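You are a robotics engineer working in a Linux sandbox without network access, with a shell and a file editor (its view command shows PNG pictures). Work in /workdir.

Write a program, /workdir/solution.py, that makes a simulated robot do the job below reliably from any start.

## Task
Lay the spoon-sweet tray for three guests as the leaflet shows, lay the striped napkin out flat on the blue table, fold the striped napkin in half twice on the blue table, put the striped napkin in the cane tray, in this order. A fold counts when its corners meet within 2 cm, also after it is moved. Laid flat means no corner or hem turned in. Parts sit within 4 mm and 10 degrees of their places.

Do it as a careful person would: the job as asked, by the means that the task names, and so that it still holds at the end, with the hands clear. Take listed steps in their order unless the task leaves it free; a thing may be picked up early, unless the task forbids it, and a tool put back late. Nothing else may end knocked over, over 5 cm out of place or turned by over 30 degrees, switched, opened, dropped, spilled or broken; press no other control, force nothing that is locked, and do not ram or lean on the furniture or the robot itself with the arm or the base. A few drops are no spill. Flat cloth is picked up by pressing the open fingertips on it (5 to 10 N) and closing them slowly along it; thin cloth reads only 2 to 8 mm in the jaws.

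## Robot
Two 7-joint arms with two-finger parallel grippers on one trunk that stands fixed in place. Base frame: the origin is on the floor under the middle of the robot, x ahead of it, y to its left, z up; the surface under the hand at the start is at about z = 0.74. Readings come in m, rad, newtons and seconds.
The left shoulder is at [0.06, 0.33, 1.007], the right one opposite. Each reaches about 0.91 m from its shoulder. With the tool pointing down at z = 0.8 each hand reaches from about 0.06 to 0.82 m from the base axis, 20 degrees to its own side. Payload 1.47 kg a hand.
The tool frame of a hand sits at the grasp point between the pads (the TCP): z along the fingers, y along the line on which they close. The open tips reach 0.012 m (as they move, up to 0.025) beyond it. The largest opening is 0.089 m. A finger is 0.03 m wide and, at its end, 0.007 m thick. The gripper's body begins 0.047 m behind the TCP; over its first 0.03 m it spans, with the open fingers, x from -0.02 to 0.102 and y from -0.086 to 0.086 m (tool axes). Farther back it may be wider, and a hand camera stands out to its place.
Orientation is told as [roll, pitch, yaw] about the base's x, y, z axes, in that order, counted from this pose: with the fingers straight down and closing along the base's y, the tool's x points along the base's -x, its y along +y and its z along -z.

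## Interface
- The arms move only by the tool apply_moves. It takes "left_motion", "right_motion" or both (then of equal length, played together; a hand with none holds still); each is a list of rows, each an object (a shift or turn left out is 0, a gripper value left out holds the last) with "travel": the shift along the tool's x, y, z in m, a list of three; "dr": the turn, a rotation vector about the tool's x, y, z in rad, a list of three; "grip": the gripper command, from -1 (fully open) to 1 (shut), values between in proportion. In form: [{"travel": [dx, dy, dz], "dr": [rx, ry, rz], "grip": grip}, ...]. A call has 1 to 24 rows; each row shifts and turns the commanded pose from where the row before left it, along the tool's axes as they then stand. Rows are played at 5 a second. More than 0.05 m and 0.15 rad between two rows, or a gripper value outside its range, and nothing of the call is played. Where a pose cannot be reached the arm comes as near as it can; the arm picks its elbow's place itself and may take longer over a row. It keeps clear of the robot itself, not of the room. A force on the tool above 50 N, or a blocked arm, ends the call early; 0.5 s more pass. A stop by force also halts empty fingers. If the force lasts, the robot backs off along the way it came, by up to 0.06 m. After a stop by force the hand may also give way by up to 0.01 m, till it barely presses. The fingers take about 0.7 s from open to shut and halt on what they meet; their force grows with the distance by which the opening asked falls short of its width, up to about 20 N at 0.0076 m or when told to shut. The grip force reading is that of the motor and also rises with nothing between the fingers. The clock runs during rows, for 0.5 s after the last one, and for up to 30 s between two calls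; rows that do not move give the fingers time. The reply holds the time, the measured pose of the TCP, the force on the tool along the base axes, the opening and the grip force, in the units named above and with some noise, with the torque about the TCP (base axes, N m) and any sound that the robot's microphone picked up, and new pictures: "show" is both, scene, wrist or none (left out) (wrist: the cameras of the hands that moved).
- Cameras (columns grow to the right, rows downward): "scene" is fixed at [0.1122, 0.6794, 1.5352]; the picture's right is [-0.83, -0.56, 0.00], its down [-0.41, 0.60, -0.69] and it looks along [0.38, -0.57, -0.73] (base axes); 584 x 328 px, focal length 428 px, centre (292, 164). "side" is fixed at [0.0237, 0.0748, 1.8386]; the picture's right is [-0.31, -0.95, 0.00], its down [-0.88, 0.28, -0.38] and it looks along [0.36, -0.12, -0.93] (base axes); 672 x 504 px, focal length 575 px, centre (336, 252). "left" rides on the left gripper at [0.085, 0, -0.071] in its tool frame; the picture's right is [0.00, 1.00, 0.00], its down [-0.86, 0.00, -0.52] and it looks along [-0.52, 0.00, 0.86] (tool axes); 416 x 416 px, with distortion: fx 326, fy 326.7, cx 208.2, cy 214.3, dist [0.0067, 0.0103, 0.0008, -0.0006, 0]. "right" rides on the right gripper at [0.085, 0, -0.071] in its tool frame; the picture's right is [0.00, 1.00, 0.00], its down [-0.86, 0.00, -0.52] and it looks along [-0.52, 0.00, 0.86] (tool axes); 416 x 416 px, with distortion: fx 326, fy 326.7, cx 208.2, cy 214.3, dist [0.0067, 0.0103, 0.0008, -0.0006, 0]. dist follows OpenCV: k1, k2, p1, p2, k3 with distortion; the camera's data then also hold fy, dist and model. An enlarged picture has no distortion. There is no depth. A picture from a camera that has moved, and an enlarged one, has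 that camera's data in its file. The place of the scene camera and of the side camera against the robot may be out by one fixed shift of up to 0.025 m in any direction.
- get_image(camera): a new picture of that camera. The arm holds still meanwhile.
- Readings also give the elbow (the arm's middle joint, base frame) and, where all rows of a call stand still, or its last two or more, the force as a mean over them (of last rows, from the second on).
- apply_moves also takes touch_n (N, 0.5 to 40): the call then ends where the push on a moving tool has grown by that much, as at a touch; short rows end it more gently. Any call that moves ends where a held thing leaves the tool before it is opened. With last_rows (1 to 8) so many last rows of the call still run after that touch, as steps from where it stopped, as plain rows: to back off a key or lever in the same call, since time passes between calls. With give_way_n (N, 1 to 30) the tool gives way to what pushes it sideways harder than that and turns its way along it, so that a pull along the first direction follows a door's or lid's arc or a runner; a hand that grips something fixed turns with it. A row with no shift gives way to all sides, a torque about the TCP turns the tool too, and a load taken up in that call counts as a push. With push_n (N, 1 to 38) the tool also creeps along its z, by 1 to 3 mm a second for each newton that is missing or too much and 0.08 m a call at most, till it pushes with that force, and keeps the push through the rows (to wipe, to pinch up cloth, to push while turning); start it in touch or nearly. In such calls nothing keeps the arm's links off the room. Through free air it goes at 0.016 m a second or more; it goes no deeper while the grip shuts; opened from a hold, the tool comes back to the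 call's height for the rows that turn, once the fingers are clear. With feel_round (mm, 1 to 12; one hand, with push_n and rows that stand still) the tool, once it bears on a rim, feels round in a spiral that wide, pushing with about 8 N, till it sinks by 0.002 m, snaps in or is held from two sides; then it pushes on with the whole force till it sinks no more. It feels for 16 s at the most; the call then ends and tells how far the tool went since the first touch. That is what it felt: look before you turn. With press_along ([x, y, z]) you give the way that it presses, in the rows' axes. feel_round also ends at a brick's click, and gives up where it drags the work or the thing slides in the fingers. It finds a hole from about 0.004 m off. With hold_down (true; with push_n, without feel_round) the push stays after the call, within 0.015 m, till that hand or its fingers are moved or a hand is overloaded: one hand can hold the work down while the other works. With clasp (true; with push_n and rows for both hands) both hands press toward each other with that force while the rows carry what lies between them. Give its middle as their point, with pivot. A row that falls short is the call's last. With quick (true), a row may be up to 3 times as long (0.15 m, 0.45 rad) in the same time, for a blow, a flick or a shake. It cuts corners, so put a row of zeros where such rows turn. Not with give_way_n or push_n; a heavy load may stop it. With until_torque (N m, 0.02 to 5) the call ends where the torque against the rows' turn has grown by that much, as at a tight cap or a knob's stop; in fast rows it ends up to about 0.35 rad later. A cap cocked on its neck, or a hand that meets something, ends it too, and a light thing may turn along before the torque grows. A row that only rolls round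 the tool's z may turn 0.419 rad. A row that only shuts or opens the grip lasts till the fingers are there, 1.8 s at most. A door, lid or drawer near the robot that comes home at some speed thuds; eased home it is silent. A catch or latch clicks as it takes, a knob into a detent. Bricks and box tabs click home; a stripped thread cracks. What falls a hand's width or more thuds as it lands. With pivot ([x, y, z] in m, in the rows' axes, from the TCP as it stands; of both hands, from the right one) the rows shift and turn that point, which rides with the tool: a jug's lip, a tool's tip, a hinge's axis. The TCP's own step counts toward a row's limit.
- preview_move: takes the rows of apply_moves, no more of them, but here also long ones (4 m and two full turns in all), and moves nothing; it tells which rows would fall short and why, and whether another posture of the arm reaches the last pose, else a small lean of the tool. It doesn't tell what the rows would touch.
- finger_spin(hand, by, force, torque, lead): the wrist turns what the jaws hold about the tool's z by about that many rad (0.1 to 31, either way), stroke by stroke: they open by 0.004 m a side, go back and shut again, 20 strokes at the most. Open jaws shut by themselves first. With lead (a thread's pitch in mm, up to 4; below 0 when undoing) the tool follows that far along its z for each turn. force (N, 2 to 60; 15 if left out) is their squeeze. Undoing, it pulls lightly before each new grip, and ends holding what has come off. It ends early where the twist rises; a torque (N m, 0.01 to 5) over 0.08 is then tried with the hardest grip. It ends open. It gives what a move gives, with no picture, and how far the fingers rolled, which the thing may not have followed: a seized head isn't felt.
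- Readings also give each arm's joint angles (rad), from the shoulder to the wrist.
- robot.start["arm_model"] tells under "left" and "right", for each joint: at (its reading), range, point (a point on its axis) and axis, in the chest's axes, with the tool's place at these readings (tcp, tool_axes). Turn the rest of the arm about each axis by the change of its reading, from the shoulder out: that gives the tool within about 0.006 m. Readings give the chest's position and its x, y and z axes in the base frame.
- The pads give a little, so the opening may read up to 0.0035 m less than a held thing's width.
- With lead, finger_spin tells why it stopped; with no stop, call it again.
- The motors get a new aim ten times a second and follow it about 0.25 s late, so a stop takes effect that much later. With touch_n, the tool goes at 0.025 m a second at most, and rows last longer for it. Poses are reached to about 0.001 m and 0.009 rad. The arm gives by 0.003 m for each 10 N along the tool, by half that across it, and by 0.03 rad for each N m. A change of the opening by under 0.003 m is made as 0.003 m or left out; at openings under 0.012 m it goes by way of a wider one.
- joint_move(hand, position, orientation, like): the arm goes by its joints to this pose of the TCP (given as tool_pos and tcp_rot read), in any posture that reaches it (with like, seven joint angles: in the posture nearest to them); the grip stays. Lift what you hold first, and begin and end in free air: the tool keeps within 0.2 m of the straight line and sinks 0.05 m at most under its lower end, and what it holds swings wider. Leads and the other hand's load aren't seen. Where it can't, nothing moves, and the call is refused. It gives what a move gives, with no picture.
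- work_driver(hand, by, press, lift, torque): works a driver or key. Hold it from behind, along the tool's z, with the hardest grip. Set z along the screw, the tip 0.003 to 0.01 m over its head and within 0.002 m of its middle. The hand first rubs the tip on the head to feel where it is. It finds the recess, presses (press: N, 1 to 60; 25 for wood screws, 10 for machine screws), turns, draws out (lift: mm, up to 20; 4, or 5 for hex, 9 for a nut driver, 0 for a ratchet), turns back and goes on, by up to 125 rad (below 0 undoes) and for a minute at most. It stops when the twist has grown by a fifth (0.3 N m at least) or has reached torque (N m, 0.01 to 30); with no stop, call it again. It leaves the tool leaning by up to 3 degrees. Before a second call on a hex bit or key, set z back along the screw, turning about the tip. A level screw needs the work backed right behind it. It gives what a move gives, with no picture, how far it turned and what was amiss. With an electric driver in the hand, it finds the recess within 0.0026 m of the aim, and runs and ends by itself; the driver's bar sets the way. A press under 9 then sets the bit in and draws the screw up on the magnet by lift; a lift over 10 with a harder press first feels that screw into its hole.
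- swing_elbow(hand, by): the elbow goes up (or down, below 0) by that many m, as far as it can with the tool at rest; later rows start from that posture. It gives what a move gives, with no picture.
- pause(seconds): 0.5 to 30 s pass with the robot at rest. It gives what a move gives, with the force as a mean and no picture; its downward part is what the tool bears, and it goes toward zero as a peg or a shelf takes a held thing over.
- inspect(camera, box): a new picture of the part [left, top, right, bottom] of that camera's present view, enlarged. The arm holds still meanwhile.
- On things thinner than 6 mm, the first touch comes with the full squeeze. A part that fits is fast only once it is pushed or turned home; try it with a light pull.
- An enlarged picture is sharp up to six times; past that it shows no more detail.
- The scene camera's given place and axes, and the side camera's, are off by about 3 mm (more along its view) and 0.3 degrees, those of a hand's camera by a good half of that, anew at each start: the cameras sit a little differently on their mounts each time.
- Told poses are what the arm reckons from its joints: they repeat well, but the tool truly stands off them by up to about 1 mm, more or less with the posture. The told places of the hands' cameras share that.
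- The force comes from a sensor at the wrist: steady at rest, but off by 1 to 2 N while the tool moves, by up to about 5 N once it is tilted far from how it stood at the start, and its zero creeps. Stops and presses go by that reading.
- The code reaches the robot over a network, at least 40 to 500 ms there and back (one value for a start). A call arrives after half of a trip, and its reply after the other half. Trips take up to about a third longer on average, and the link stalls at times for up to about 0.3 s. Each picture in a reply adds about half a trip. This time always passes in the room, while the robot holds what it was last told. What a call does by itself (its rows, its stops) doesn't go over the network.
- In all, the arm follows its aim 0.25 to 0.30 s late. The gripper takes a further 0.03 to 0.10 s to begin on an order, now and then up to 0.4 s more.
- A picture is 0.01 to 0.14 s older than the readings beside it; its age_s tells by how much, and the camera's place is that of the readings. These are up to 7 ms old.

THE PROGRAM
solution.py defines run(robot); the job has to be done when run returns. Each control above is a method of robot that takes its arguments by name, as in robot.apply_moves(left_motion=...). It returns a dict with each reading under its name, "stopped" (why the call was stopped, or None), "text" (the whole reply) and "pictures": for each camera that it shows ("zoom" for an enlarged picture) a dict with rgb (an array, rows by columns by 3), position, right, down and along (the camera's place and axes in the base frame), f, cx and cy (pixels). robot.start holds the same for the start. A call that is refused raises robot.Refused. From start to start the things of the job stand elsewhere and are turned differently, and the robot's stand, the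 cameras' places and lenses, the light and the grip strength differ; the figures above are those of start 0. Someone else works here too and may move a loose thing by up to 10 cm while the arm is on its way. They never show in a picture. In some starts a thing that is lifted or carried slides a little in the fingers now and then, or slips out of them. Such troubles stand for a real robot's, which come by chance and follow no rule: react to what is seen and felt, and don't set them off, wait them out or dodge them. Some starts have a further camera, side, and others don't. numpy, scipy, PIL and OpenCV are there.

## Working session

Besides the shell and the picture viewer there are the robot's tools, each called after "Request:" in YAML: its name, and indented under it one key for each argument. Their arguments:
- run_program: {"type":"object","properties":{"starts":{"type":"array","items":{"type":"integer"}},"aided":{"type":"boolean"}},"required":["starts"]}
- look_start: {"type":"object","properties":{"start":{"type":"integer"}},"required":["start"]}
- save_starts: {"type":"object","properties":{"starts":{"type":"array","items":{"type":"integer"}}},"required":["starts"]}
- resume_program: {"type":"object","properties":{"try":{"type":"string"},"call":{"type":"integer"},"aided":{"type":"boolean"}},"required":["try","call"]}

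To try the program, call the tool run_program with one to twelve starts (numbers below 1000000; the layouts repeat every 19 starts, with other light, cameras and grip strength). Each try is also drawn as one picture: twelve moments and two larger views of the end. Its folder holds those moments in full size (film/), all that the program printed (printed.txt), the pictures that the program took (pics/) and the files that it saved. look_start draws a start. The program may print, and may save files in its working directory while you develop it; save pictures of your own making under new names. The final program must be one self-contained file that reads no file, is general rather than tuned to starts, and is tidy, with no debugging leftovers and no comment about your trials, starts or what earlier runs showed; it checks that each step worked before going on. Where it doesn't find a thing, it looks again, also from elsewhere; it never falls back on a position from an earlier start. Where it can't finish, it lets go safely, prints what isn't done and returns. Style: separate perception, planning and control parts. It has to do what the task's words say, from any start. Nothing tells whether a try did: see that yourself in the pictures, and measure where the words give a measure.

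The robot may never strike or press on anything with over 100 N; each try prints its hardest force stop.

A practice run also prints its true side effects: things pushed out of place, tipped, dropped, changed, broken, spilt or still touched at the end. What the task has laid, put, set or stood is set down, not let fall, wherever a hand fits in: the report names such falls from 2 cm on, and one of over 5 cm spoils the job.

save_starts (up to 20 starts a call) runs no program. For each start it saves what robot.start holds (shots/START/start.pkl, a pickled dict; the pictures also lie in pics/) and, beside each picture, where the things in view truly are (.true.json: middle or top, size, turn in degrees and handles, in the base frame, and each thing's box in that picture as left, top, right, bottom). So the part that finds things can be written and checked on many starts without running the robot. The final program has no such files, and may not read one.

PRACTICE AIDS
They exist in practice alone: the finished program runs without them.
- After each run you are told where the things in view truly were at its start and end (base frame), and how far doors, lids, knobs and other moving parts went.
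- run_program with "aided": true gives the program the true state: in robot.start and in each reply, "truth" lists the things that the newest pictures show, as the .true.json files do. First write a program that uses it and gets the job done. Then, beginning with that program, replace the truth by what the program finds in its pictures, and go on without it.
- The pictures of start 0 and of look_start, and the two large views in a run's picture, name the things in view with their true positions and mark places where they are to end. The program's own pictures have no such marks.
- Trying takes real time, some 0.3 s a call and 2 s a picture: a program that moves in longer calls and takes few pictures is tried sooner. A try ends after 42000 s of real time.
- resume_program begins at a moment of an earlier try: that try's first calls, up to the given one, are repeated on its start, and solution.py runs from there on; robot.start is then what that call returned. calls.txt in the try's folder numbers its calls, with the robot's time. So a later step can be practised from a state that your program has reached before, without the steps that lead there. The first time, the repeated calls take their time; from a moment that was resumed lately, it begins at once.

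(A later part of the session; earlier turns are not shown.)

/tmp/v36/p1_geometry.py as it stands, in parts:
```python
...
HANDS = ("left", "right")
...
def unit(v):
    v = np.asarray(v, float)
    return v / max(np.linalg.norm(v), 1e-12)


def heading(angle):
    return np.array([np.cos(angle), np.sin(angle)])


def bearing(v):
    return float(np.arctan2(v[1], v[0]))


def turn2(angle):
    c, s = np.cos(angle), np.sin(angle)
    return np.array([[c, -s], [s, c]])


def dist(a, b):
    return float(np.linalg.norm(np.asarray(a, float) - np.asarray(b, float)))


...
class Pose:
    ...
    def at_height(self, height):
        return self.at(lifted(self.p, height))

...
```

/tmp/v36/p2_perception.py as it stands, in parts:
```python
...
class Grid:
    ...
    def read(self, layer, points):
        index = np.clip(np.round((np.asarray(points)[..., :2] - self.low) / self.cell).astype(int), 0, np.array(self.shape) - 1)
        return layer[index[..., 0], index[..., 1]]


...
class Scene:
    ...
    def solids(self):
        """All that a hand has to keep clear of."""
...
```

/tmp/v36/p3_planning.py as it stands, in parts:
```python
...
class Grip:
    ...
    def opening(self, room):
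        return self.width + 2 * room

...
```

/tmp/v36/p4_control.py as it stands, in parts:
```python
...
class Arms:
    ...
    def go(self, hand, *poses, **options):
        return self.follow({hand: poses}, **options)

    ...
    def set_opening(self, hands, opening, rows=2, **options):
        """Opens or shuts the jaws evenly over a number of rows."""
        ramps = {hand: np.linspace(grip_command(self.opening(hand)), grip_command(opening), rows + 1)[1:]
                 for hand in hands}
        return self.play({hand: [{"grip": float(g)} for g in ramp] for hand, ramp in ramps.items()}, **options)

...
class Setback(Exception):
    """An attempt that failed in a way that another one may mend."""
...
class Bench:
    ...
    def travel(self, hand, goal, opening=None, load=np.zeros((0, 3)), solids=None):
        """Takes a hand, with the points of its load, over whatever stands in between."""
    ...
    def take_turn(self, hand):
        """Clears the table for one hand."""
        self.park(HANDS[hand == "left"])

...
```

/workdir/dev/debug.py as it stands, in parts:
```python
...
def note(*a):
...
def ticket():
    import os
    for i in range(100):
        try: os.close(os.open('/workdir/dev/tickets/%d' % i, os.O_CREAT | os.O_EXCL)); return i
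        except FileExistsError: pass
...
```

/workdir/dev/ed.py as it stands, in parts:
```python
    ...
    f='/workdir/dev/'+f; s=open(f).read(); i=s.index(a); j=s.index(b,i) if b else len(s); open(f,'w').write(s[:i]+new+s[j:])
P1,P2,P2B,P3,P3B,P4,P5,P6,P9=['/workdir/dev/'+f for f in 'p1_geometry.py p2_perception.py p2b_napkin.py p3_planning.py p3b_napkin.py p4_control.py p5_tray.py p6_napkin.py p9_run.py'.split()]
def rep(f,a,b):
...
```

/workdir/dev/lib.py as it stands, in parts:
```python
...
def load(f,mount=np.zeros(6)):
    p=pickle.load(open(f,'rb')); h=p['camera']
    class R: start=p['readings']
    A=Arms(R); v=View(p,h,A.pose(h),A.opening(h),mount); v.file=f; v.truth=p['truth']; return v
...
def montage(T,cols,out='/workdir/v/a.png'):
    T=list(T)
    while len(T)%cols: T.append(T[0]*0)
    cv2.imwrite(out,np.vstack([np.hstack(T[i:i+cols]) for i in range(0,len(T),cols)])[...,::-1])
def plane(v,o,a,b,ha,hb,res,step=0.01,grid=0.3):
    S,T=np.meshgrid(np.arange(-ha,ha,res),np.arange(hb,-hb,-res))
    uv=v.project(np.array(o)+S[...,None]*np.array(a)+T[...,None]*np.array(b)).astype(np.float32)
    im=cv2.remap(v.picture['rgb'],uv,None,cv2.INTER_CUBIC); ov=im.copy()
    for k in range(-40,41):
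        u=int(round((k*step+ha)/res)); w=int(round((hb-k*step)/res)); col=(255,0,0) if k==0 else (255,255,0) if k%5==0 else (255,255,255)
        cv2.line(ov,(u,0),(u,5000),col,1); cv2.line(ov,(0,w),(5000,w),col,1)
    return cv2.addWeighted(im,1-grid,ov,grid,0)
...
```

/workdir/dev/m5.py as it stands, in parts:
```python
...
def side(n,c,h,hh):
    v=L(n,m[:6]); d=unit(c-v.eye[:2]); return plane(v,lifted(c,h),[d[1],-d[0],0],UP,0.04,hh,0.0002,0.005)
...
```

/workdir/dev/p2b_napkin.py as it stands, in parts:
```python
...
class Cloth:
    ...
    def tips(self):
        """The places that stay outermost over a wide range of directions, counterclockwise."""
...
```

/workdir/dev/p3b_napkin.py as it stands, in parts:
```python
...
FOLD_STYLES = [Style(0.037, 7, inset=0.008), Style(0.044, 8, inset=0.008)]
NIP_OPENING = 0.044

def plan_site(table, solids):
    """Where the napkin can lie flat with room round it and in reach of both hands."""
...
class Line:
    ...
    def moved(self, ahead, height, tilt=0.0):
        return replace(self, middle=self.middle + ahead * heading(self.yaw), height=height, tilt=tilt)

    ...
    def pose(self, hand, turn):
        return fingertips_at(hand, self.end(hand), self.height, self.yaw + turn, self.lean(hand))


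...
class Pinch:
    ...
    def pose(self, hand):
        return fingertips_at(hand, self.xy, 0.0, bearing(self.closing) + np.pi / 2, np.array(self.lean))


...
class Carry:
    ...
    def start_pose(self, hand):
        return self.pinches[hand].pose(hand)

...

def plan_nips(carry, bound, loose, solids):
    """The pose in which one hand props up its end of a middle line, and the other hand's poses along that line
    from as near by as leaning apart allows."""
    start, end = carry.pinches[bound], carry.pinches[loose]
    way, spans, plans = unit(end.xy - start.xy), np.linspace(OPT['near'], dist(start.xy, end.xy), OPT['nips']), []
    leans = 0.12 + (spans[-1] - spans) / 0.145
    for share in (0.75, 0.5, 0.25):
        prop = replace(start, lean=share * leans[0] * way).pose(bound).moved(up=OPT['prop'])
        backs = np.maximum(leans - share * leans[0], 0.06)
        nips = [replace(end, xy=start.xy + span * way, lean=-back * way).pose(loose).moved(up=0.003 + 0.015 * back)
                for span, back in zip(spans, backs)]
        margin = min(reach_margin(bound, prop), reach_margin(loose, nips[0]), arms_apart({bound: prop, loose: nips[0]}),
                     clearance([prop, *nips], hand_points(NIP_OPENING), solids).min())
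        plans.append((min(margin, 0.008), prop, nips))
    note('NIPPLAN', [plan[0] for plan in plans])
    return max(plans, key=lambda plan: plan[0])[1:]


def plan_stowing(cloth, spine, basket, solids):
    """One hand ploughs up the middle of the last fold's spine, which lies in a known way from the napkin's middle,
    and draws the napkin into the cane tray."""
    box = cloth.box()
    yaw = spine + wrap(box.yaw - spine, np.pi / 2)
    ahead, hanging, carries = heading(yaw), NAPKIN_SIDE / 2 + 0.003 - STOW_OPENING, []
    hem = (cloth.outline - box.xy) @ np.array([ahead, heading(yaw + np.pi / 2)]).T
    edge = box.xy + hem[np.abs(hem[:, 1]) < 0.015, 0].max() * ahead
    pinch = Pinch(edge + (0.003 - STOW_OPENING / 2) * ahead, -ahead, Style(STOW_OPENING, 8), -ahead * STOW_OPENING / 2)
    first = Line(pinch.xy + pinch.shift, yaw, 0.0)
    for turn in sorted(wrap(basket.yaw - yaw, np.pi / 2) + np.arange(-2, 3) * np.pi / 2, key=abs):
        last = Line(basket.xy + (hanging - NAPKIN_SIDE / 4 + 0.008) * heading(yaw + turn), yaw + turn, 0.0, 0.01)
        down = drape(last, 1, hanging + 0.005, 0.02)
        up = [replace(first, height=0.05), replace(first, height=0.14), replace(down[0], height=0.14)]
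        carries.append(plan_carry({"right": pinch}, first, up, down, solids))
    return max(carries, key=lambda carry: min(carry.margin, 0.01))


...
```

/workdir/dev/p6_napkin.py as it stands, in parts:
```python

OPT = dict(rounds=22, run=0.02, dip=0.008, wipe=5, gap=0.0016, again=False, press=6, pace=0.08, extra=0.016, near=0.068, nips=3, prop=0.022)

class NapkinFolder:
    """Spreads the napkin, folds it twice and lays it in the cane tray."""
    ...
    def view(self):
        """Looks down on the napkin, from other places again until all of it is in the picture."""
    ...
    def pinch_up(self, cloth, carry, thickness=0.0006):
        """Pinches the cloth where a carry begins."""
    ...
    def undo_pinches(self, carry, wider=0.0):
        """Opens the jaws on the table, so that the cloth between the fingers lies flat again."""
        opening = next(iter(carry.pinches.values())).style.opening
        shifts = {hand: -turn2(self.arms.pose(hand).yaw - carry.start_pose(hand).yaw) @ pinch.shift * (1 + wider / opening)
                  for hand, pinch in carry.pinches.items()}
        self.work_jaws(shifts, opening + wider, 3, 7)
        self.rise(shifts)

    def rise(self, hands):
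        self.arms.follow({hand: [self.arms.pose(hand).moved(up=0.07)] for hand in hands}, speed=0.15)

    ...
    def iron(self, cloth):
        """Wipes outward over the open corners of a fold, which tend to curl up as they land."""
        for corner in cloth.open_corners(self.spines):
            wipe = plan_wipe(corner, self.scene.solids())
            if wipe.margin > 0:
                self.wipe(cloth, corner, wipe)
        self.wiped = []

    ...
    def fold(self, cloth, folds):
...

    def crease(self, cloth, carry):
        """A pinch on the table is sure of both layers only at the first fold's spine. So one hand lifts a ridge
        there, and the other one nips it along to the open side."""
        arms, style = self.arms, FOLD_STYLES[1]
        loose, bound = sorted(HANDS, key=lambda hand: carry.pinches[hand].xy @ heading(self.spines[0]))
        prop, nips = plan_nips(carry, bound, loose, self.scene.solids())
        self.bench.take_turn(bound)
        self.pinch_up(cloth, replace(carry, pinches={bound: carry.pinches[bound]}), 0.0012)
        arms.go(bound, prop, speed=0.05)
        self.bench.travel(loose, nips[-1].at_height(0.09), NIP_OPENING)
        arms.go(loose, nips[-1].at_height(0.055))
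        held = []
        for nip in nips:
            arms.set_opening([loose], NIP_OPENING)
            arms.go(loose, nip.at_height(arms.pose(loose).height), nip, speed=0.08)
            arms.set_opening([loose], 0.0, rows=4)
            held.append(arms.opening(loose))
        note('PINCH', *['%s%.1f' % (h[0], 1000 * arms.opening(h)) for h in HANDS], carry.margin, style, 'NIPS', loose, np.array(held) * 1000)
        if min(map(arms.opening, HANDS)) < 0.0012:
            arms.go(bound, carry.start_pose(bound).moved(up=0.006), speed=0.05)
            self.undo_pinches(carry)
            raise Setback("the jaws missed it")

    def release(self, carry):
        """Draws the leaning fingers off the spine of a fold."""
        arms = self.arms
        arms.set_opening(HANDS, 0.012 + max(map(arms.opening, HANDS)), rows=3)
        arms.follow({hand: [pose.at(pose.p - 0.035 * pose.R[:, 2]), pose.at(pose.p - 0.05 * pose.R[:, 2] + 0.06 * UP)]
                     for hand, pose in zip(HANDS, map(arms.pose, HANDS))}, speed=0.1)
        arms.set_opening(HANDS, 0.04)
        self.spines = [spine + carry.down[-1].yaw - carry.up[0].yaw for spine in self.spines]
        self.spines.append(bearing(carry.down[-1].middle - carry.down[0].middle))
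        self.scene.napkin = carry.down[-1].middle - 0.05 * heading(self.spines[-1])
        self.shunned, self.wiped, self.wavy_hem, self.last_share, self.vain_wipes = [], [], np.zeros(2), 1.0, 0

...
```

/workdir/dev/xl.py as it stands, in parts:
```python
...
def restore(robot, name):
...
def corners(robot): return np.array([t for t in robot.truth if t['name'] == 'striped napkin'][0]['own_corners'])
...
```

```bash
cd /workdir/dev; cat p1_geometry.py; cat p3_planning.py; ls -lt ../runs | head -5
```

```text
"""Lays the spoon-sweet tray, then spreads, folds and stows the striped napkin."""
import copy
import itertools
from dataclasses import dataclass, field, replace

import cv2
import numpy as np
from scipy import ndimage, optimize
from scipy.spatial.transform import Rotation

# ======================================================================================
# Geometry
# ======================================================================================

TABLE_Z = 0.74
HANDS = ("left", "right")
SIDE = {"left": 1, "right": -1}
SHOULDER = {"left": np.array([0.06, 0.33, 1.007]), "right": np.array([0.06, -0.33, 1.007])}
TOOL_DOWN = np.diag([-1.0, 1.0, -1.0])
CAMERA_AT = np.array([0.085, 0.0, -0.071])
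CAMERA_PITCH = 0.543
MAX_OPENING = 0.0887
UP = np.array([0.0, 0.0, 1.0])


class Trouble(Exception):
    """A step that cannot be completed."""


def wrap(angle, period=2 * np.pi):
    return (angle + period / 2) % period - period / 2


def unit(v):
    v = np.asarray(v, float)
    return v / max(np.linalg.norm(v), 1e-12)


def heading(angle):
    return np.array([np.cos(angle), np.sin(angle)])


def bearing(v):
    return float(np.arctan2(v[1], v[0]))


def turn2(angle):
    c, s = np.cos(angle), np.sin(angle)
    return np.array([[c, -s], [s, c]])


def dist(a, b):
    return float(np.linalg.norm(np.asarray(a, float) - np.asarray(b, float)))


def patch(xs, ys):
    return np.array(list(itertools.product(np.atleast_1d(xs), np.atleast_1d(ys))))


def lifted(xy, height):
    """Table points raised to a height over the table top."""
    xy = np.asarray(xy, float)[..., :2]
    z = np.broadcast_to(TABLE_Z + np.asarray(height, float), xy.shape[:-1])
    return np.concatenate([xy, z[..., None]], -1)


def rotation(vector):
    return cv2.Rodrigues(np.asarray(vector, float))[0]


class Pose:
    """A tool pose: place, turn about the vertical, and the way the fingers lean from straight down."""

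    def __init__(self, p, yaw=0.0, lean=(0.0, 0.0)):
        self.p, self.yaw, self.lean = np.array(p, float), float(yaw), np.array(lean, float)
        self.R = rotation([self.lean[1], -self.lean[0], 0.0]) @ rotation([0.0, 0.0, self.yaw]) @ TOOL_DOWN

    @staticmethod
    def from_axes(p, R, near_yaw):
        z = R[:, 2]
        lean = unit(z[:2]) * np.arctan2(np.hypot(z[0], z[1]), -z[2])
        upright = rotation([lean[1], -lean[0], 0.0]).T @ R @ TOOL_DOWN
        return Pose(p, near_yaw + wrap(bearing(upright[:, 0]) - near_yaw), lean)

    @property
    def xy(self):
        return self.p[:2]

    @property
    def height(self):
        return self.p[2] - TABLE_Z

    def at(self, p):
        return Pose(p, self.yaw, self.lean)

    def moved(self, xy=(0.0, 0.0), up=0.0):
        return self.at(self.p + [xy[0], xy[1], up])

    def at_height(self, height):
        return self.at(lifted(self.p, height))

    def mix(self, other, t):
        return Pose(self.p + (other.p - self.p) * t, self.yaw + (other.yaw - self.yaw) * t,
                    self.lean + (other.lean - self.lean) * t)


def arm_links(hand, pose):
    """With the elbow up: the wrist's place from the shoulder, and the ways of the forearm and of the link after it."""
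    z = pose.R[:, 2]
    flange = pose.p - 0.247 * z - SHOULDER[hand]
    out = unit([flange[0], flange[1], 0.0])
    link = unit(out - (out @ z) * z)
    for _ in range(4):
        wrist = flange - 0.076 * link
        span = np.linalg.norm(wrist)
        ahead = wrist / span
        upward = unit(UP - ahead[2] * ahead)
        dip = np.arccos(np.clip((0.3512 ** 2 + span ** 2 - 0.2977 ** 2) / (2 * 0.3512 * span), -1, 1)) + 0.2225
        forearm = np.cos(dip) * ahead - np.sin(dip) * upward
        link = unit(forearm - (forearm @ z) * z)
    return wrist, forearm, link


def arm_posture(hand, pose):
    """The distance from shoulder to wrist, the wrist's bend, and the tool's turn on the wrist."""
    wrist, forearm, link = arm_links(hand, pose)
    bend = np.arccos(np.clip(forearm @ pose.R[:, 2], -1, 1)) * np.sign(link[:2] @ wrist[:2])
    turn = np.arctan2(link @ -pose.R[:, 1], link @ -pose.R[:, 0]) % (2 * np.pi)
    return np.linalg.norm(wrist), bend, turn


def arms_apart(poses):
    """The room between the two arms, from the shoulders to the hands' cameras."""
    points, radii = [], np.array([0.115, 0.1, 0.09] + [0.055] * 7 + [0.05, 0.045, 0.025])
    for hand in HANDS:
        pose, (wrist, forearm, _) = poses[hand], arm_links(hand, poses[hand])
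        points.append(np.vstack([SHOULDER[hand] + np.outer((0.0, 0.33, 0.66), wrist - 0.28 * forearm),
                                 SHOULDER[hand] + wrist - np.outer((0.28, 0.21, 0.14, 0.07, 0.0), forearm),
                                 pose.p - np.outer((0.247, 0.18, 0.12, 0.07), pose.R[:, 2]), pose.p + pose.R @ CAMERA_AT]))
    return (np.linalg.norm(points[0][:, None] - points[1], axis=-1) - radii[:, None] - radii).min()


def reach_margin(hand, pose):
    """Positive where the arm takes the pose with room to spare; roughly in metres."""
    span, bend, turn = arm_posture(hand, pose)
    return min(0.638 - span, span - 0.165, 0.1 * (bend - 0.2), 0.1 * (np.pi - 0.35 - abs(turn - np.pi)))


def wound(hand, pose):
    """The same pose, with its yaw counted on the branch that the wrist's last joint can follow."""
    ahead = bearing(pose.p - 0.2 * pose.R[:, 2] - SHOULDER[hand])
    near = ahead + arm_posture(hand, pose)[2]
    return Pose(pose.p, near + wrap(pose.yaw - near), pose.lean)


def viewing_pose(target, distance, yaw, slant, row=0.0):
    """The tool pose whose camera sees a point from that distance, `slant` off the vertical toward `yaw`,
    `row` rad above the picture's middle."""
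    pose = Pose([0, 0, 0], yaw, heading(yaw) * (slant + row - CAMERA_PITCH))
    sight = np.append(heading(yaw) * np.sin(slant), -np.cos(slant))
    return pose.at(np.asarray(target, float) - distance * sight - pose.R @ CAMERA_AT)


def tip_length(opening):
    """How far the fingertips reach beyond the TCP."""
    return float(np.interp(opening, [0.0, 0.02, 0.04, 0.05, 0.062, 0.075, MAX_OPENING],
                           [0.0248, 0.025, 0.024, 0.0228, 0.0208, 0.0175, 0.012]))


# ======================================================================================
# Planning
# ======================================================================================

PARKED = {"left": Pose([0.25, 0.62, 1.10], 4.1), "right": Pose([0.25, -0.62, 1.10], 2.2)}
SURVEY_SPOTS = {"left": [(0.38, 0.32), (0.38, 0.08), (0.62, 0.08), (0.84, 0.14), (0.62, 0.32), (0.62, 0.55), (0.38, 0.55)],
                "right": [(0.38, -0.45), (0.62, -0.45), (0.62, -0.18), (0.38, -0.18)]}
TILTS = (0.0, -0.2, 0.2, -0.4, 0.4, -0.55)
TILT_COST = 5.0


@dataclass
class Grip:
    """How a kind is held: its width, the room left on each side before and after, and how high the fingertips are."""
    width: float
    room_before: float
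    room_after: float
    tips_at: float

    def opening(self, room):
        return self.width + 2 * room

    def holds(self, opening):
        return abs(opening - self.width + 0.0015) < 0.004


GRIPS = {"jar": Grip(0.049, 0.008, 0.004, 0.032), "glass": Grip(0.0475, 0.008, 0.004, 0.047),
         "dish": Grip(0.058, 0.007, 0.003, 0.018), "fork": Grip(0.0105, 0.01, 0.007, 0.072)}


def hand_points(opening):
    """Points on the outside of fingers, gripper, camera and wrist, in the tool's frame."""
    tip = tip_length(opening)
    points = [(x, side * min(opening / 2 + out, 0.086), tip - back) for side in (-1, 1) for x in (-0.015, 0, 0.015)
              for out, back in ((0, 0), (0.007, 0), (0.013, 0.01), (0.013, 0.025), (0.014, 0.04),
                                (0.022, 0.052), (0.034, 0.064), (0.048, 0.078))]
    points += [(x, y, -0.047) for x in (-0.022, 0, 0.022) for y in np.linspace(-0.05, 0.05, 5)]
    points += [(x, y, z) for x, z in ((-0.046, -0.07), (0.068, -0.06), (0.09, -0.052), (0.103, -0.075))
               for y in (-0.018, 0, 0.018)]
    points += [(*(0.055 * heading(angle)), z) for angle in np.arange(8) * np.pi / 4 for z in (-0.11, -0.17, -0.24)]
    return np.array(points)


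def clearance(poses, body, solids):
    """For each pose, the least distance from points that ride with the tool to the solids."""
    points = np.array([pose.p + body @ pose.R.T for pose in poses])
    least = np.full(len(poses), 1.0)
    for solid in solids:
        if solid.gap(np.array([pose.xy for pose in poses])).min() > 0.2:
            continue
        gap, over = solid.gap(points), points[..., 2] - TABLE_Z - solid.lift - solid.kind.height
        apart = np.hypot(np.maximum(gap, 0), np.maximum(over, 0)) + np.minimum(np.maximum(gap, over), 0)
        least = np.minimum(least, apart.min(1))
    return least


def apart_from(solids, thing):
    """The solids without the thing itself, what it stands on, and the forks in its row."""
    return [solid for solid in solids if solid.gap(thing.xy) > (0.05 if solid.kind is thing.kind is FORK else 0)]


def room_alone(hand, pose):
    """The margin of a pose that one hand takes while the other is parked."""
    margin = reach_margin(hand, pose)
    return min(margin, arms_apart({**PARKED, hand: pose})) if margin > 0 and SIDE[hand] * pose.p[1] < 0 else margin


def grasp_pose(thing, yaw, tilt):
    grip = GRIPS[thing.kind.name]
    rise = (tip_length(grip.width) if abs(tilt) < 0.3 or grip.tips_at < 0.02 else 0.018) * np.cos(tilt)
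    rise += 0.015 * abs(np.sin(tilt)) * (grip.tips_at < 0.02)
    return Pose(lifted(thing.xy, thing.lift + grip.tips_at + rise), yaw, heading(yaw) * tilt)


def best_grasp(hand, thing, tilt, room, solids):
    """The cheapest way to have the open jaws around a thing, and its cost."""
    yaws = thing.yaw + np.arange(0, 2 * np.pi, np.pi if thing.kind is FORK else np.pi / 36)
    poses = [grasp_pose(thing, yaw, tilt) for yaw in yaws]
    reach = np.array([min(room_alone(hand, pose), room_alone(hand, pose.moved(up=0.11))) for pose in poses])
    clear = clearance(poses, hand_points(GRIPS[thing.kind.name].opening(room)), apart_from(solids, thing))
    twist = np.array([abs(arm_posture(hand, pose)[2] - np.pi) for pose in poses])
    in_row = [solid.xy - thing.xy for solid in solids if solid.kind is thing.kind is FORK and dist(solid.xy, thing.xy) < 0.06]
    hidden = np.array([any(offset @ heading(yaw) < -0.01 for offset in in_row) for yaw in yaws])
    cost = (2e4 * np.maximum(0.015 - clear, 0) ** 2 + 50 * (clear < 0.001) + 40 * np.maximum(0.03 - reach, 0)
            + 1000 * (reach < 0) + 0.1 * twist + TILT_COST * abs(tilt) + 2 * hidden)
    return poses[cost.argmin()], cost.min()


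@dataclass
class Transfer:
    hand: str
    tilt: float
    pick: Pose
    place: Pose
    cost: float


def plan_transfer(part, goal, solids, hands=HANDS):
    """Chooses the hand, its tilt, and how it stands at a part and at the part's goal."""
    grip, plans = GRIPS[part.kind.name], []
    for tilt in TILTS:
        if plans and min(plan.cost for plan in plans) < 2 * TILT_COST * abs(tilt):
            continue
        for hand in hands:
            pick, pick_cost = best_grasp(hand, part, tilt, grip.room_before, solids)
            place, place_cost = best_grasp(hand, goal, tilt, grip.room_after, apart_from(solids, part))
            plans.append(Transfer(hand, tilt, pick, place, pick_cost + place_cost + 0.3 * (hand == "right")))
    return min(plans, key=lambda plan: plan.cost)


def plan_route(hand, start, goal, body, solids, margin=0.02):
    """Poses that lead up, across and down, no higher than the things in between ask for."""
    goal = wound(hand, goal)
    count = int(max(dist(start.xy, goal.xy) / 0.02, abs(goal.yaw - start.yaw) / 0.2)) + 2
    line = [start.mix(goal, t) for t in np.linspace(0, 1, count)]
    nearest = min(0.26, *(dist(pose.xy, SHOULDER[hand][:2]) for pose in (start, goal)))
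    for i, pose in enumerate(line):
        out = pose.xy - SHOULDER[hand][:2]
        line[i] = pose.moved(unit(out) * max(nearest - np.linalg.norm(out), 0))
    height = min(start.height, goal.height)
    while height < 0.36 and clearance([pose.at_height(height) for pose in line], body, solids).min() < margin:
        height += 0.01
    first, last = max(start.height, height), max(goal.height, height)
    across = [line[i].at_height(first + (last - first) * i / (count - 1)) for i in (*range(0, count - 1, 6), count - 1)]
    return across + [goal]


def bare_spot(near, radius, scene):
    """The nearest place on the table with nothing within a radius."""
    spots = near + patch(*[np.arange(-0.4, 0.4, 0.01)] * 2)
    room = np.min([-scene.table.gap(spots), np.linalg.norm(spots - scene.napkin, axis=1) - 0.14,
                   *(solid.gap(spots) for solid in scene.solids())], 0)
    return spots[(np.linalg.norm(spots - near, axis=1) + 100 * np.maximum(radius - room, 0)).argmin()]


def survey_pose(hand, spot, slant):
    out = spot - SHOULDER[hand][:2]
    return viewing_pose(lifted(spot, 0), 0.47, bearing(out) + np.pi, slant - 2 * max(np.linalg.norm(out) - 0.62, 0), 0.08)


def calibration_poses(hand, tray, solids):
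    """Upright poses over the tray, at two heights and turned both ways."""
    out = tray.xy - SHOULDER[hand][:2]
    for radius, low in itertools.product(np.arange(np.clip(np.linalg.norm(out), 0.31, 0.68), 0.3, -0.01), (0.11, 0.15, 0.19)):
        spot = SHOULDER[hand][:2] + unit(out) * radius
        poses = [Pose(lifted(spot, low + rise), bearing(out) + turn * np.pi)
                 for turn, rise in ((0.5, 0.13), (0.5, 0.0), (1.0, 0.0), (1.5, 0.0), (1.5, 0.13))]
        if (min(reach_margin(hand, pose) for pose in poses) > 0.01
                and clearance(poses, hand_points(MAX_OPENING), solids).min() > 0.015):
            break
    return poses

total 932
drwxr-xr-x 4 agent agent  4096 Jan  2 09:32 057_start221
drwxr-xr-x 4 agent agent  4096 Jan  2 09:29 056_start221
drwxr-xr-x 4 agent agent  4096 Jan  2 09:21 055_start221
drwxr-xr-x 4 agent agent  4096 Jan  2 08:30 054_start258
```

```bash
cd /workdir/dev; grep -v '^  #' ../runs/057_start221/log.txt | cut -c1-330; cat raw.py; cat lib.py | head -60
```

```text
TRAY DONE
SNAP view 3 share 0.52 box [141 278] d 5 T 0.51 [270, 2, 270, 7, 271, 269] z [4 4 2 1]
FOLD Line(0.457 -0.110 y0.13 s0.122 h0.141) Line(0.506 -0.102 y0.13 s0.119 h0.008) 0.0156
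PINCH l r 0.0156 Style(opening=0.044, push=8, cover=1.0, inset=0.008, turn=0.0)
STAGE P 9 {'tips': [[0.44938857894507356, -0.04891679418049932, 0.74], [0.4650840243502302, -0.17010890083396812, 0.74]], 'C': [[0.331, -0.185, 0.744], [0.596, -0.147, 0.744], [0.598, -0.146, 0.742], [0.333, -0.182, 0.741]]}
SNAP P 10
STAGE T20_6 12 {'tips': [[0.44938857894507356, -0.04891679418049932, 0.74], [0.4650840243502302, -0.17010890083396812, 0.74]], 'C': [[0.334, -0.185, 0.745], [0.59, -0.142, 0.745], [0.592, -0.142, 0.742], [0.336, -0.182, 0.741]]}
SNAP T20_6 13
STAGE T20_40 15 {'tips': [[0.44938857894507356, -0.04891679418049932, 0.74], [0.4650840243502302, -0.17010890083396812, 0.74]], 'C': [[0.34, -0.181, 0.745], [0.586, -0.142, 0.745], [0.588, -0.142, 0.742], [0.342, -0.178, 0.741]]}
SNAP T20_40 16
STAGE T35_40 18 {'tips': [[0.44938857894507356, -0.04891679418049932, 0.74], [0.4650840243502302, -0.17010890083396812, 0.74]], 'C': [[0.348, -0.176, 0.745], [0.581, -0.141, 0.745], [0.583, -0.14, 0.742], [0.35, -0.172, 0.741]]}
SNAP T35_40 19
STAGE T50_40 21 {'tips': [[0.44938857894507356, -0.04891679418049932, 0.74], [0.4650840243502302, -0.17010890083396812, 0.74]], 'C': [[0.356, -0.172, 0.746], [0.573, -0.139, 0.744], [0.575, -0.138, 0.742], [0.357, -0.168, 0.741]]}
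SNAP T50_40 22
STAGE T65_40 24 {'tips': [[0.44938857894507356, -0.04891679418049932, 0.74], [0.4650840243502302, -0.17010890083396812, 0.74]], 'C': [[0.368, -0.167, 0.745], [0.562, -0.135, 0.744], [0.564, -0.135, 0.742], [0.369, -0.164, 0.741]]}
SNAP T65_40 25
STAGE T85_40 27 {'tips': [[0.44938857894507356, -0.04891679418049932, 0.74], [0.4650840243502302, -0.17010890083396812, 0.74]], 'C': [[0.398, -0.159, 0.744], [0.545, -0.132, 0.743], [0.546, -0.131, 0.742], [0.397, -0.156, 0.741]]}
SNAP T85_40 28
# raw.py cols size 'run*:nameregex' ... : raw SNAP pictures
import sys,re,glob,pickle,cv2,numpy as np
cols,size=int(sys.argv[1]),int(sys.argv[2]); T=[]
for a in sys.argv[3:]:
    pat,names=a.split(':')
    for d in sorted(glob.glob(f'/workdir/runs/{pat}')):
        L=[('',n) for n in names.split(',')] if names[0].isdigit() else [l.split()[1:3] for l in open(d+'/log.txt') if l.startswith('SNAP') and re.fullmatch(names,l.split()[1])]
        for nm,n in L:
            o=cv2.resize(pickle.load(open(f'{d}/c{int(n):03d}.pkl','rb'))['rgb'],(size,size),interpolation=cv2.INTER_AREA); cv2.putText(o,d.split('/')[-1][:12]+' '+nm+' #'+n,(3,13),0,0.42,(255,255,0),1); T.append(o)
while len(T)%cols: T.append(T[0]*0)
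cv2.imwrite('/workdir/v/a.png',np.vstack([np.hstack(T[i:i+cols]) for i in range(0,len(T),cols)])[...,::-1])
import glob,pickle,sys,os
_src=''.join(open(f).read() for f in sorted(glob.glob('/workdir/dev/p[0-9]*.py'),key=lambda f:f.replace('_','0')))
def note(*a): print(*a)
exec(compile(_src,'src','exec'))
np.set_printoptions(precision=4,suppress=True,linewidth=200)
def load(f,mount=np.zeros(6)):
    p=pickle.load(open(f,'rb')); h=p['camera']
    class R: start=p['readings']
    A=Arms(R); v=View(p,h,A.pose(h),A.opening(h),mount); v.file=f; v.truth=p['truth']; return v
def views(d,mount=np.zeros(6)): return [load(f,mount) for f in sorted(glob.glob(f'/workdir/runs/{d}/c*.pkl'))]
def known(V,name):
    o={}
    for v in V:
        for t in v.truth or []:
            if t['name']==name and 'centre' in t: o[tuple(t['centre'])]=t
    return list(o.values())
def montage(T,cols,out='/workdir/v/a.png'):
    T=list(T)
    while len(T)%cols: T.append(T[0]*0)
    cv2.imwrite(out,np.vstack([np.hstack(T[i:i+cols]) for i in range(0,len(T),cols)])[...,::-1])
def plane(v,o,a,b,ha,hb,res,step=0.01,grid=0.3):
    S,T=np.meshgrid(np.arange(-ha,ha,res),np.arange(hb,-hb,-res))
    uv=v.project(np.array(o)+S[...,None]*np.array(a)+T[...,None]*np.array(b)).astype(np.float32)
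    im=cv2.remap(v.picture['rgb'],uv,None,cv2.INTER_CUBIC); ov=im.copy()
    for k in range(-40,41):
        u=int(round((k*step+ha)/res)); w=int(round((hb-k*step)/res)); col=(255,0,0) if k==0 else (255,255,0) if k%5==0 else (255,255,255)
        cv2.line(ov,(u,0),(u,5000),col,1); cv2.line(ov,(0,w),(5000,w),col,1)
    return cv2.addWeighted(im,1-grid,ov,grid,0)
def overlay(v,things,scale=1.0,label=''):
    im=v.picture['rgb'].copy(); im[v.clear==0]=(im[v.clear==0]*0.6+(0,0,60)).astype(np.uint8); im=cv2.resize(im,None,fx=scale,fy=scale,interpolation=cv2.INTER_CUBIC if scale>=1 else cv2.INTER_AREA)
    for t in things:
        (pts,nrm,h,rays),n=sight_edges(v,t,0.002); r=misfit(v,(pts,nrm,h,rays),t)
        for e in t.kind.edges:
            P=t.outward(e.points); N=e.normals@turn2(t.yaw).T; H=t.lift+e.height
            for u in v.project(lifted(P,H)): cv2.circle(im,tuple(((u+0.5)*scale).astype(int).tolist()),1,(255,0,0),-1)
        for u,a in zip(v.project(lifted(t.outward(pts),h+t.lift)),r): cv2.circle(im,tuple(((u+0.5)*scale).astype(int).tolist()),1,(0,255,0) if abs(a)<1.5 else (255,255,0),-1)
    cv2.putText(im,v.file.split('/')[-1][:-4]+' '+label,(4,14),0,0.45,(255,255,0),1)
    return im
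def refreshes(d,pat='*'):
    out=[]
    for f in sorted(glob.glob(f'/workdir/runs/{d}/f[0-9]*_{pat}.pk')):
        r=pickle.load(open(f,'rb')); v=load(f'/workdir/runs/{d}/c{r["n"]:03d}.pkl'); v.eye,v.axes=r['eye'],r['axes']
        m=copy.copy(v); m.clear=np.unpackbits(r['clear'])[:416*416].reshape(416,416); r['v'],r['m']=v,m; r['chain']=v.picture['chain']; out.append(r)
    return out
KINDS={k.name:k for k in (TRAY,JAR,GLASS,DISH,BLOCK,BASKET)}
```

```bash
cd /workdir/dev; cat > t49.py <<'E'
from lib import *
import re
d=sys.argv[1]; T=[]
for l in open(f'/workdir/runs/{d}/log.txt'):
    if l.startswith('STAGE') and l.split()[1][0] in 'PT':
        tag,n=l.split()[1:3]; D=eval(l.split(None,3)[3]); C=np.array(D['C']); tips=np.array(D['tips'])
        v=load(f'/workdir/runs/{d}/c{int(n):03d}.pkl')
        mid=C[:,:2].mean(0); e=tips[np.argmin(np.linalg.norm(tips[:,:2]-mid,axis=1)),:2]; s=tips[np.argmax(np.linalg.norm(tips[:,:2]-mid,axis=1)),:2]
        way=unit(e-s); o=e+((mid-e)@way)*way; side=turn2(np.pi/2)@way
        im=plane(v,[*o,0.78],[*side,0],[0,0,1],0.07,0.05,0.00033); cv2.putText(im,tag+' %.0f'%(1000*(mid-e)@way),(4,16),0,0.5,(255,255,0),1); T.append(im)
montage(T[1:],3)
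E
python3 t49.py 057_start221
```

```text
(no output)
```

View /workdir/v/a.png

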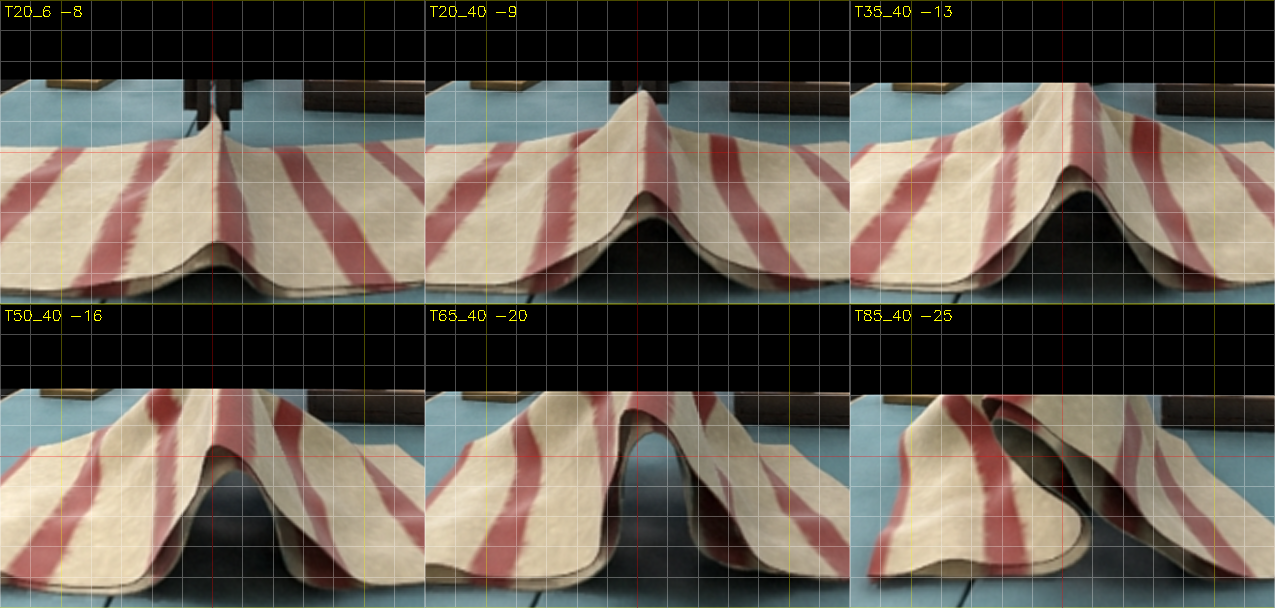

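```bash
cd /workdir/dev; mkdir -p old/v39; cp p*.py x*.py old/v39/; cat ed.py; python3 - <<'E'
from ed import *
s=open('p3b_napkin.py').read()
a=s.index('def plan_nips'); b=s.index('def plan_stowing')
s=s[:a]+'''def plan_ridge(carry, bound, loose):
    """The pose in which one hand props up its end of a middle line, and the other hand's pose astride
    the far end of the ridge that this raises."""
    start, end = carry.pinches[bound], carry.pinches[loose]
    way = unit(end.xy - start.xy)
    return (replace(start, lean=0.4 * way).pose(bound).moved(up=OPT['prop']),
            replace(end, xy=end.xy - 0.012 * way, lean=-0.2 * way).pose(loose).moved(up=OPT['clamp']))


'''+s[b:]
s=s.replace('NIP_OPENING = 0.044','CLAMP_OPENING = 0.064')
open('p3b_napkin.py','w').write(s)
s=open('p6_napkin.py').read()
a=s.index('    def crease'); b=s.index('    def release')
s=s[:a]+'''    def crease(self, cloth, carry):
        """A pinch on the table is sure of both layers only at the first fold's spine. So one hand lifts a ridge
        there, and the other one clamps that ridge at the open side."""
        arms = self.arms
        loose, bound = sorted(HANDS, key=lambda hand: carry.pinches[hand].xy @ heading(self.spines[0]))
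        prop, clamp = plan_ridge(carry, bound, loose)
        self.bench.take_turn(bound)
        self.pinch_up(cloth, replace(carry, pinches={bound: carry.pinches[bound]}), 0.0012)
        arms.go(bound, prop, speed=0.05)
        self.bench.travel(loose, clamp.at_height(0.125), CLAMP_OPENING)
        arms.go(loose, clamp, speed=0.08)
        arms.set_opening([loose], 0.0, rows=8)
        note('PINCH', *['%s%.1f' % (h[0], 1000 * arms.opening(h)) for h in HANDS], carry.margin, FOLD_STYLES[1], 'CLAMP', loose)
        if min(map(arms.opening, HANDS)) < 0.0012:
            arms.set_opening([loose], CLAMP_OPENING)
            self.rise([loose])
            arms.go(bound, carry.start_pose(bound).moved(up=0.006), speed=0.05)
            self.undo_pinches(replace(carry, pinches={bound: carry.pinches[bound]}))
            raise Setback("the jaws missed it")
        span = dist(*(pose.p + 0.012 * pose.R[:, 2] for pose in map(arms.pose, HANDS)))
        carry.up, carry.down = ([replace(line, span=span) for line in lines] for lines in (carry.up, carry.down))

'''+s[b:]
s=s.replace("near=0.068, nips=3, prop=0.022","prop=0.045, clamp=0.026")
open('p6_napkin.py','w').write(s)
E
cat > xr.py <<'E'
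def run(robot):
    V = ticket(); robot.tag = 'cloth'
    B = restore(robot, '221'); F = NapkinFolder(B); S = B.scene; A = B.arms
    F.site = plan_site(S.table, [s for s in S.solids() if s is not S.basket]); note('TRAY DONE')
    cloth = F.view(); F.spines = [bearing(cloth.centre - corners(robot)[:, :2].mean(0))]
    F.fold(cloth, 1)
    cloth = F.view()
    F.iron(cloth)
    cloth = F.view()
E
rm -f tickets/*; python3 build.py xl.py xr.py
```

```text
def sub(f,a,b,n=1):
    f='/workdir/dev/'+f; s=open(f).read(); assert s.count(a)>=1,(f,a); open(f,'w').write(s.replace(a,b) if n==0 else s.replace(a,b,n))
def cut(f,a,b,new):
    f='/workdir/dev/'+f; s=open(f).read(); i=s.index(a); j=s.index(b,i) if b else len(s); open(f,'w').write(s[:i]+new+s[j:])
P1,P2,P2B,P3,P3B,P4,P5,P6,P9=['/workdir/dev/'+f for f in 'p1_geometry.py p2_perception.py p2b_napkin.py p3_planning.py p3b_napkin.py p4_control.py p5_tray.py p6_napkin.py p9_run.py'.split()]
def rep(f,a,b):
    s=open(f).read(); assert s.count(a)==1,(f,a,s.count(a)); open(f,'w').write(s.replace(a,b))
def between(f,a,b,new):
    s=open(f).read(); i=s.index(a); j=s.index(b,i) if b else len(s); open(f,'w').write(s[:i]+new+s[j:])
```

Request:
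resume_program:
  try: "036_start221"
  call: 163
  aided: true

```text
start 221: the program ran to its end; ended at 476 s after 35 calls; force stops 0; side effects: none; picture: runs/058_start221/film.png
truly, at the start (base frame, m): serving tray middle [0.576, 0.188, 0.761], turned -91.0 degrees; guest glass middle [0.485, 0.5, 0.778], turned 63.0 degrees; sweet dish middle [0.655, 0.618, 0.756], turned 164.0 degrees; sweet fork middle [0.331, 0.151, 0.8], turned -97.0 degrees; guest glass middle [0.347, 0.513, 0.778], turned -124.0 degrees; sweet dish middle [0.445, 0.378, 0.756], turned -93.0 degrees; sweet fork middle [0.328, 0.127, 0.8], turned -97.0 degrees; guest glass middle [0.449, 0.246, 0.778], turned 61.0 degrees; sweet dish middle [0.355, 0.366, 0.756], turned 163.0 degrees; sweet fork middle [0.33, 0.103, 0.8], turned -97.0 degrees; fig sweet jar middle [0.441, 0.144, 0.774], turned -108.0 degrees; striped napkin middle [0.508, -0.041, 0.756], its own corners [[0.399, 0.0, 0.741], [0.44, -0.036, 0.741], [0.592, -0.049, 0.741], [0.527, 0.047, 0.769]], 33% lying open; blue table top [0.655, 0.1, 0.74], turned 90.0 degrees; cane tray top [0.416, -0.315, 0.745], turned 100.0 degrees; fork block middle [0.331, 0.127, 0.757], turned -97.0 degrees; cane tray middle [0.416, -0.315, 0.751], turned -80.0 degrees
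truly, at the end (base frame, m): serving tray middle [0.576, 0.188, 0.761], turned -91.0 degrees; guest glass middle [0.485, 0.5, 0.778], turned 63.0 degrees; sweet dish middle [0.655, 0.618, 0.756], turned 164.0 degrees; sweet fork middle [0.331, 0.151, 0.8], turned -97.0 degrees; guest glass middle [0.347, 0.513, 0.778], turned -124.0 degrees; sweet dish middle [0.445, 0.378, 0.756], turned -93.0 degrees; sweet fork middle [0.328, 0.127, 0.8], turned -97.0 degrees; guest glass middle [0.449, 0.246, 0.778], turned 61.0 degrees; sweet dish middle [0.355, 0.366, 0.756], turned 163.0 degrees; sweet fork middle [0.33, 0.103, 0.8], turned -97.0 degrees; fig sweet jar middle [0.441, 0.144, 0.774], turned -108.0 degrees; striped napkin middle [0.458, -0.117, 0.744], its own corners [[0.406, -0.197, 0.744], [0.419, -0.189, 0.741], [0.4, -0.186, 0.741], [0.398, -0.189, 0.741]], 27% lying open; blue table top [0.655, 0.1, 0.74], turned 90.0 degrees; cane tray top [0.43, -0.493, 0.745], turned 100.0 degrees; fork block middle [0.331, 0.127, 0.757], turned -97.0 degrees
```

```bash
cd /workdir/dev; grep -v '^  #' ../runs/058_start221/log.txt | cut -c1-330; cat t28.py | head -40
```

```text
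TRAY DONE
SNAP view 3 share 0.52 box [141 278] d 5 T 0.51 [270, 2, 270, 7, 271, 269] z [4 4 2 1]
FOLD Line(0.457 -0.109 y0.13 s0.122 h0.141) Line(0.506 -0.102 y0.13 s0.119 h0.008) 0.0157 WAVY 0.0
UNWIND right [-1.023, -0.428, 0.03, 2.068, 0.005, 1.508, -0.051]
PINCH l2.6 0.0157 Style(opening=0.044, push=8, cover=1.0, inset=0.008, turn=0.0)
PINCH l2.6 r2.9 0.0157 Style(opening=0.044, push=8, cover=1.0, inset=0.008, turn=0.0) CLAMP right
STAGE C 15 {'tips': [[0.4481, -0.0475, 0.7801], [0.4637, -0.1582, 0.7661]], 'C': [[0.36, -0.18, 0.745], [0.564, -0.148, 0.745], [0.567, -0.148, 0.742], [0.359, -0.176, 0.741]], 'w': [0.0026, 0.0029]}
STAGE H 17 {'tips': [[0.3286, -0.0632, 0.8807], [0.3434, -0.1836, 0.8807]], 'C': [[0.332, -0.203, 0.766], [0.349, -0.196, 0.77], [0.35, -0.192, 0.761], [0.331, -0.19, 0.757]], 'w': [0.0026, 0.0029]}
STAGE std 19 {'tips': [[0.4988, -0.0424, 0.7488], [0.5152, -0.1617, 0.7495]], 'C': [[0.408, -0.197, 0.744], [0.42, -0.19, 0.741], [0.401, -0.186, 0.741], [0.4, -0.189, 0.741]], 'w': [0.0026, 0.0032]}
UNWIND left [-0.236, -0.539, -0.543, 2.068, -0.272, 1.545, 0.25]
UNWIND right [0.66, -0.396, -0.119, 2.154, -0.068, 1.035, 0.049]
SNAP view 27 share 0.27 box [143 145] d 8 T 0.26 [14, 18, 2, 11, 12, 19] z [4 1 1 1]
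WIPE right Flaw(xy=array([ 0.3991, -0.1946]), outward=array([-0.5653, -0.8249]), depth=0.0) 0.0264
SNAP view 35 share 0.27 box [143 144] d 8 T 0.27 [16, 19, 4, 12, 13, 21] z [4 1 1 1]
# fold stages: corners relative to the held line: (along the line from its middle, ahead, down) in mm
import sys,re,glob,ast,numpy as np
F=int(sys.argv[2])
for d in sorted(glob.glob('/workdir/runs/'+sys.argv[1])):
    on=False; C0=None
    for l in open(d+'/log.txt'):
        m=re.match(r'  #\d+ pic right look<view.*?(\[\[.*\]\])',l)
        if m:
            C0=np.array(ast.literal_eval(m[1]))
            if on:
                D=sorted(np.linalg.norm(a-b) for i,a in enumerate(C0) for b in C0[:i]); print('    R', 'E%.0f'%(1000*D[-1]) if F==2 else 'e%.0f %.0f'%(1000*D[0],1000*D[1]), l.split()[0]); on=False
        if l.startswith('FOLD'):
            on=(float(re.search(r' s([\d.]+)',l)[1])<0.2)==(F==2); pre=C0
        if on and l.startswith('PINCH'): print(d[-3:],re.search(r'opening=([\d.]+), push=(\d+)',l).groups(),*l.split()[1:3])
        if on and l.startswith('STAGE'):
            w=l.split(None,3); x=ast.literal_eval(w[3])
            if x['C'] is None: continue
            T=np.array(x['tips']); C=np.array(x['C']); a=(T[0]-T[1])[:2]; s=np.linalg.norm(a); a/=s; b=np.array([a[1],-a[0]]); mid=T.mean(0)
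            rel=lambda C:np.c_[(C[:,:2]-mid[:2])@a,(C[:,:2]-mid[:2])@b,mid[2]-C[:,2]]*1000
            if w[1] in 'PC':
                R0=rel(pre); order=np.lexsort((R0[:,0]*(F==1)+R0[:,2]*(F==2),R0[:,1]>0)); print('    0 s%.0f'%(s*1000),*['%4.0f %4.0f    |'%tuple(r[:2]) for r in R0[order]])
            R=rel(C)[order]; D=sorted(np.linalg.norm(p-q) for i,p in enumerate(C) for q in C[:i])
            print('%5s     '%w[1],*['%4.0f %4.0f %3.0f|'%tuple(r) for r in R],('E%.0f'%(1000*D[-1]) if F==2 else 'e%.0f %.0f'%(1000*D[0],1000*D[1])) if w[1]!='P' else '')
```

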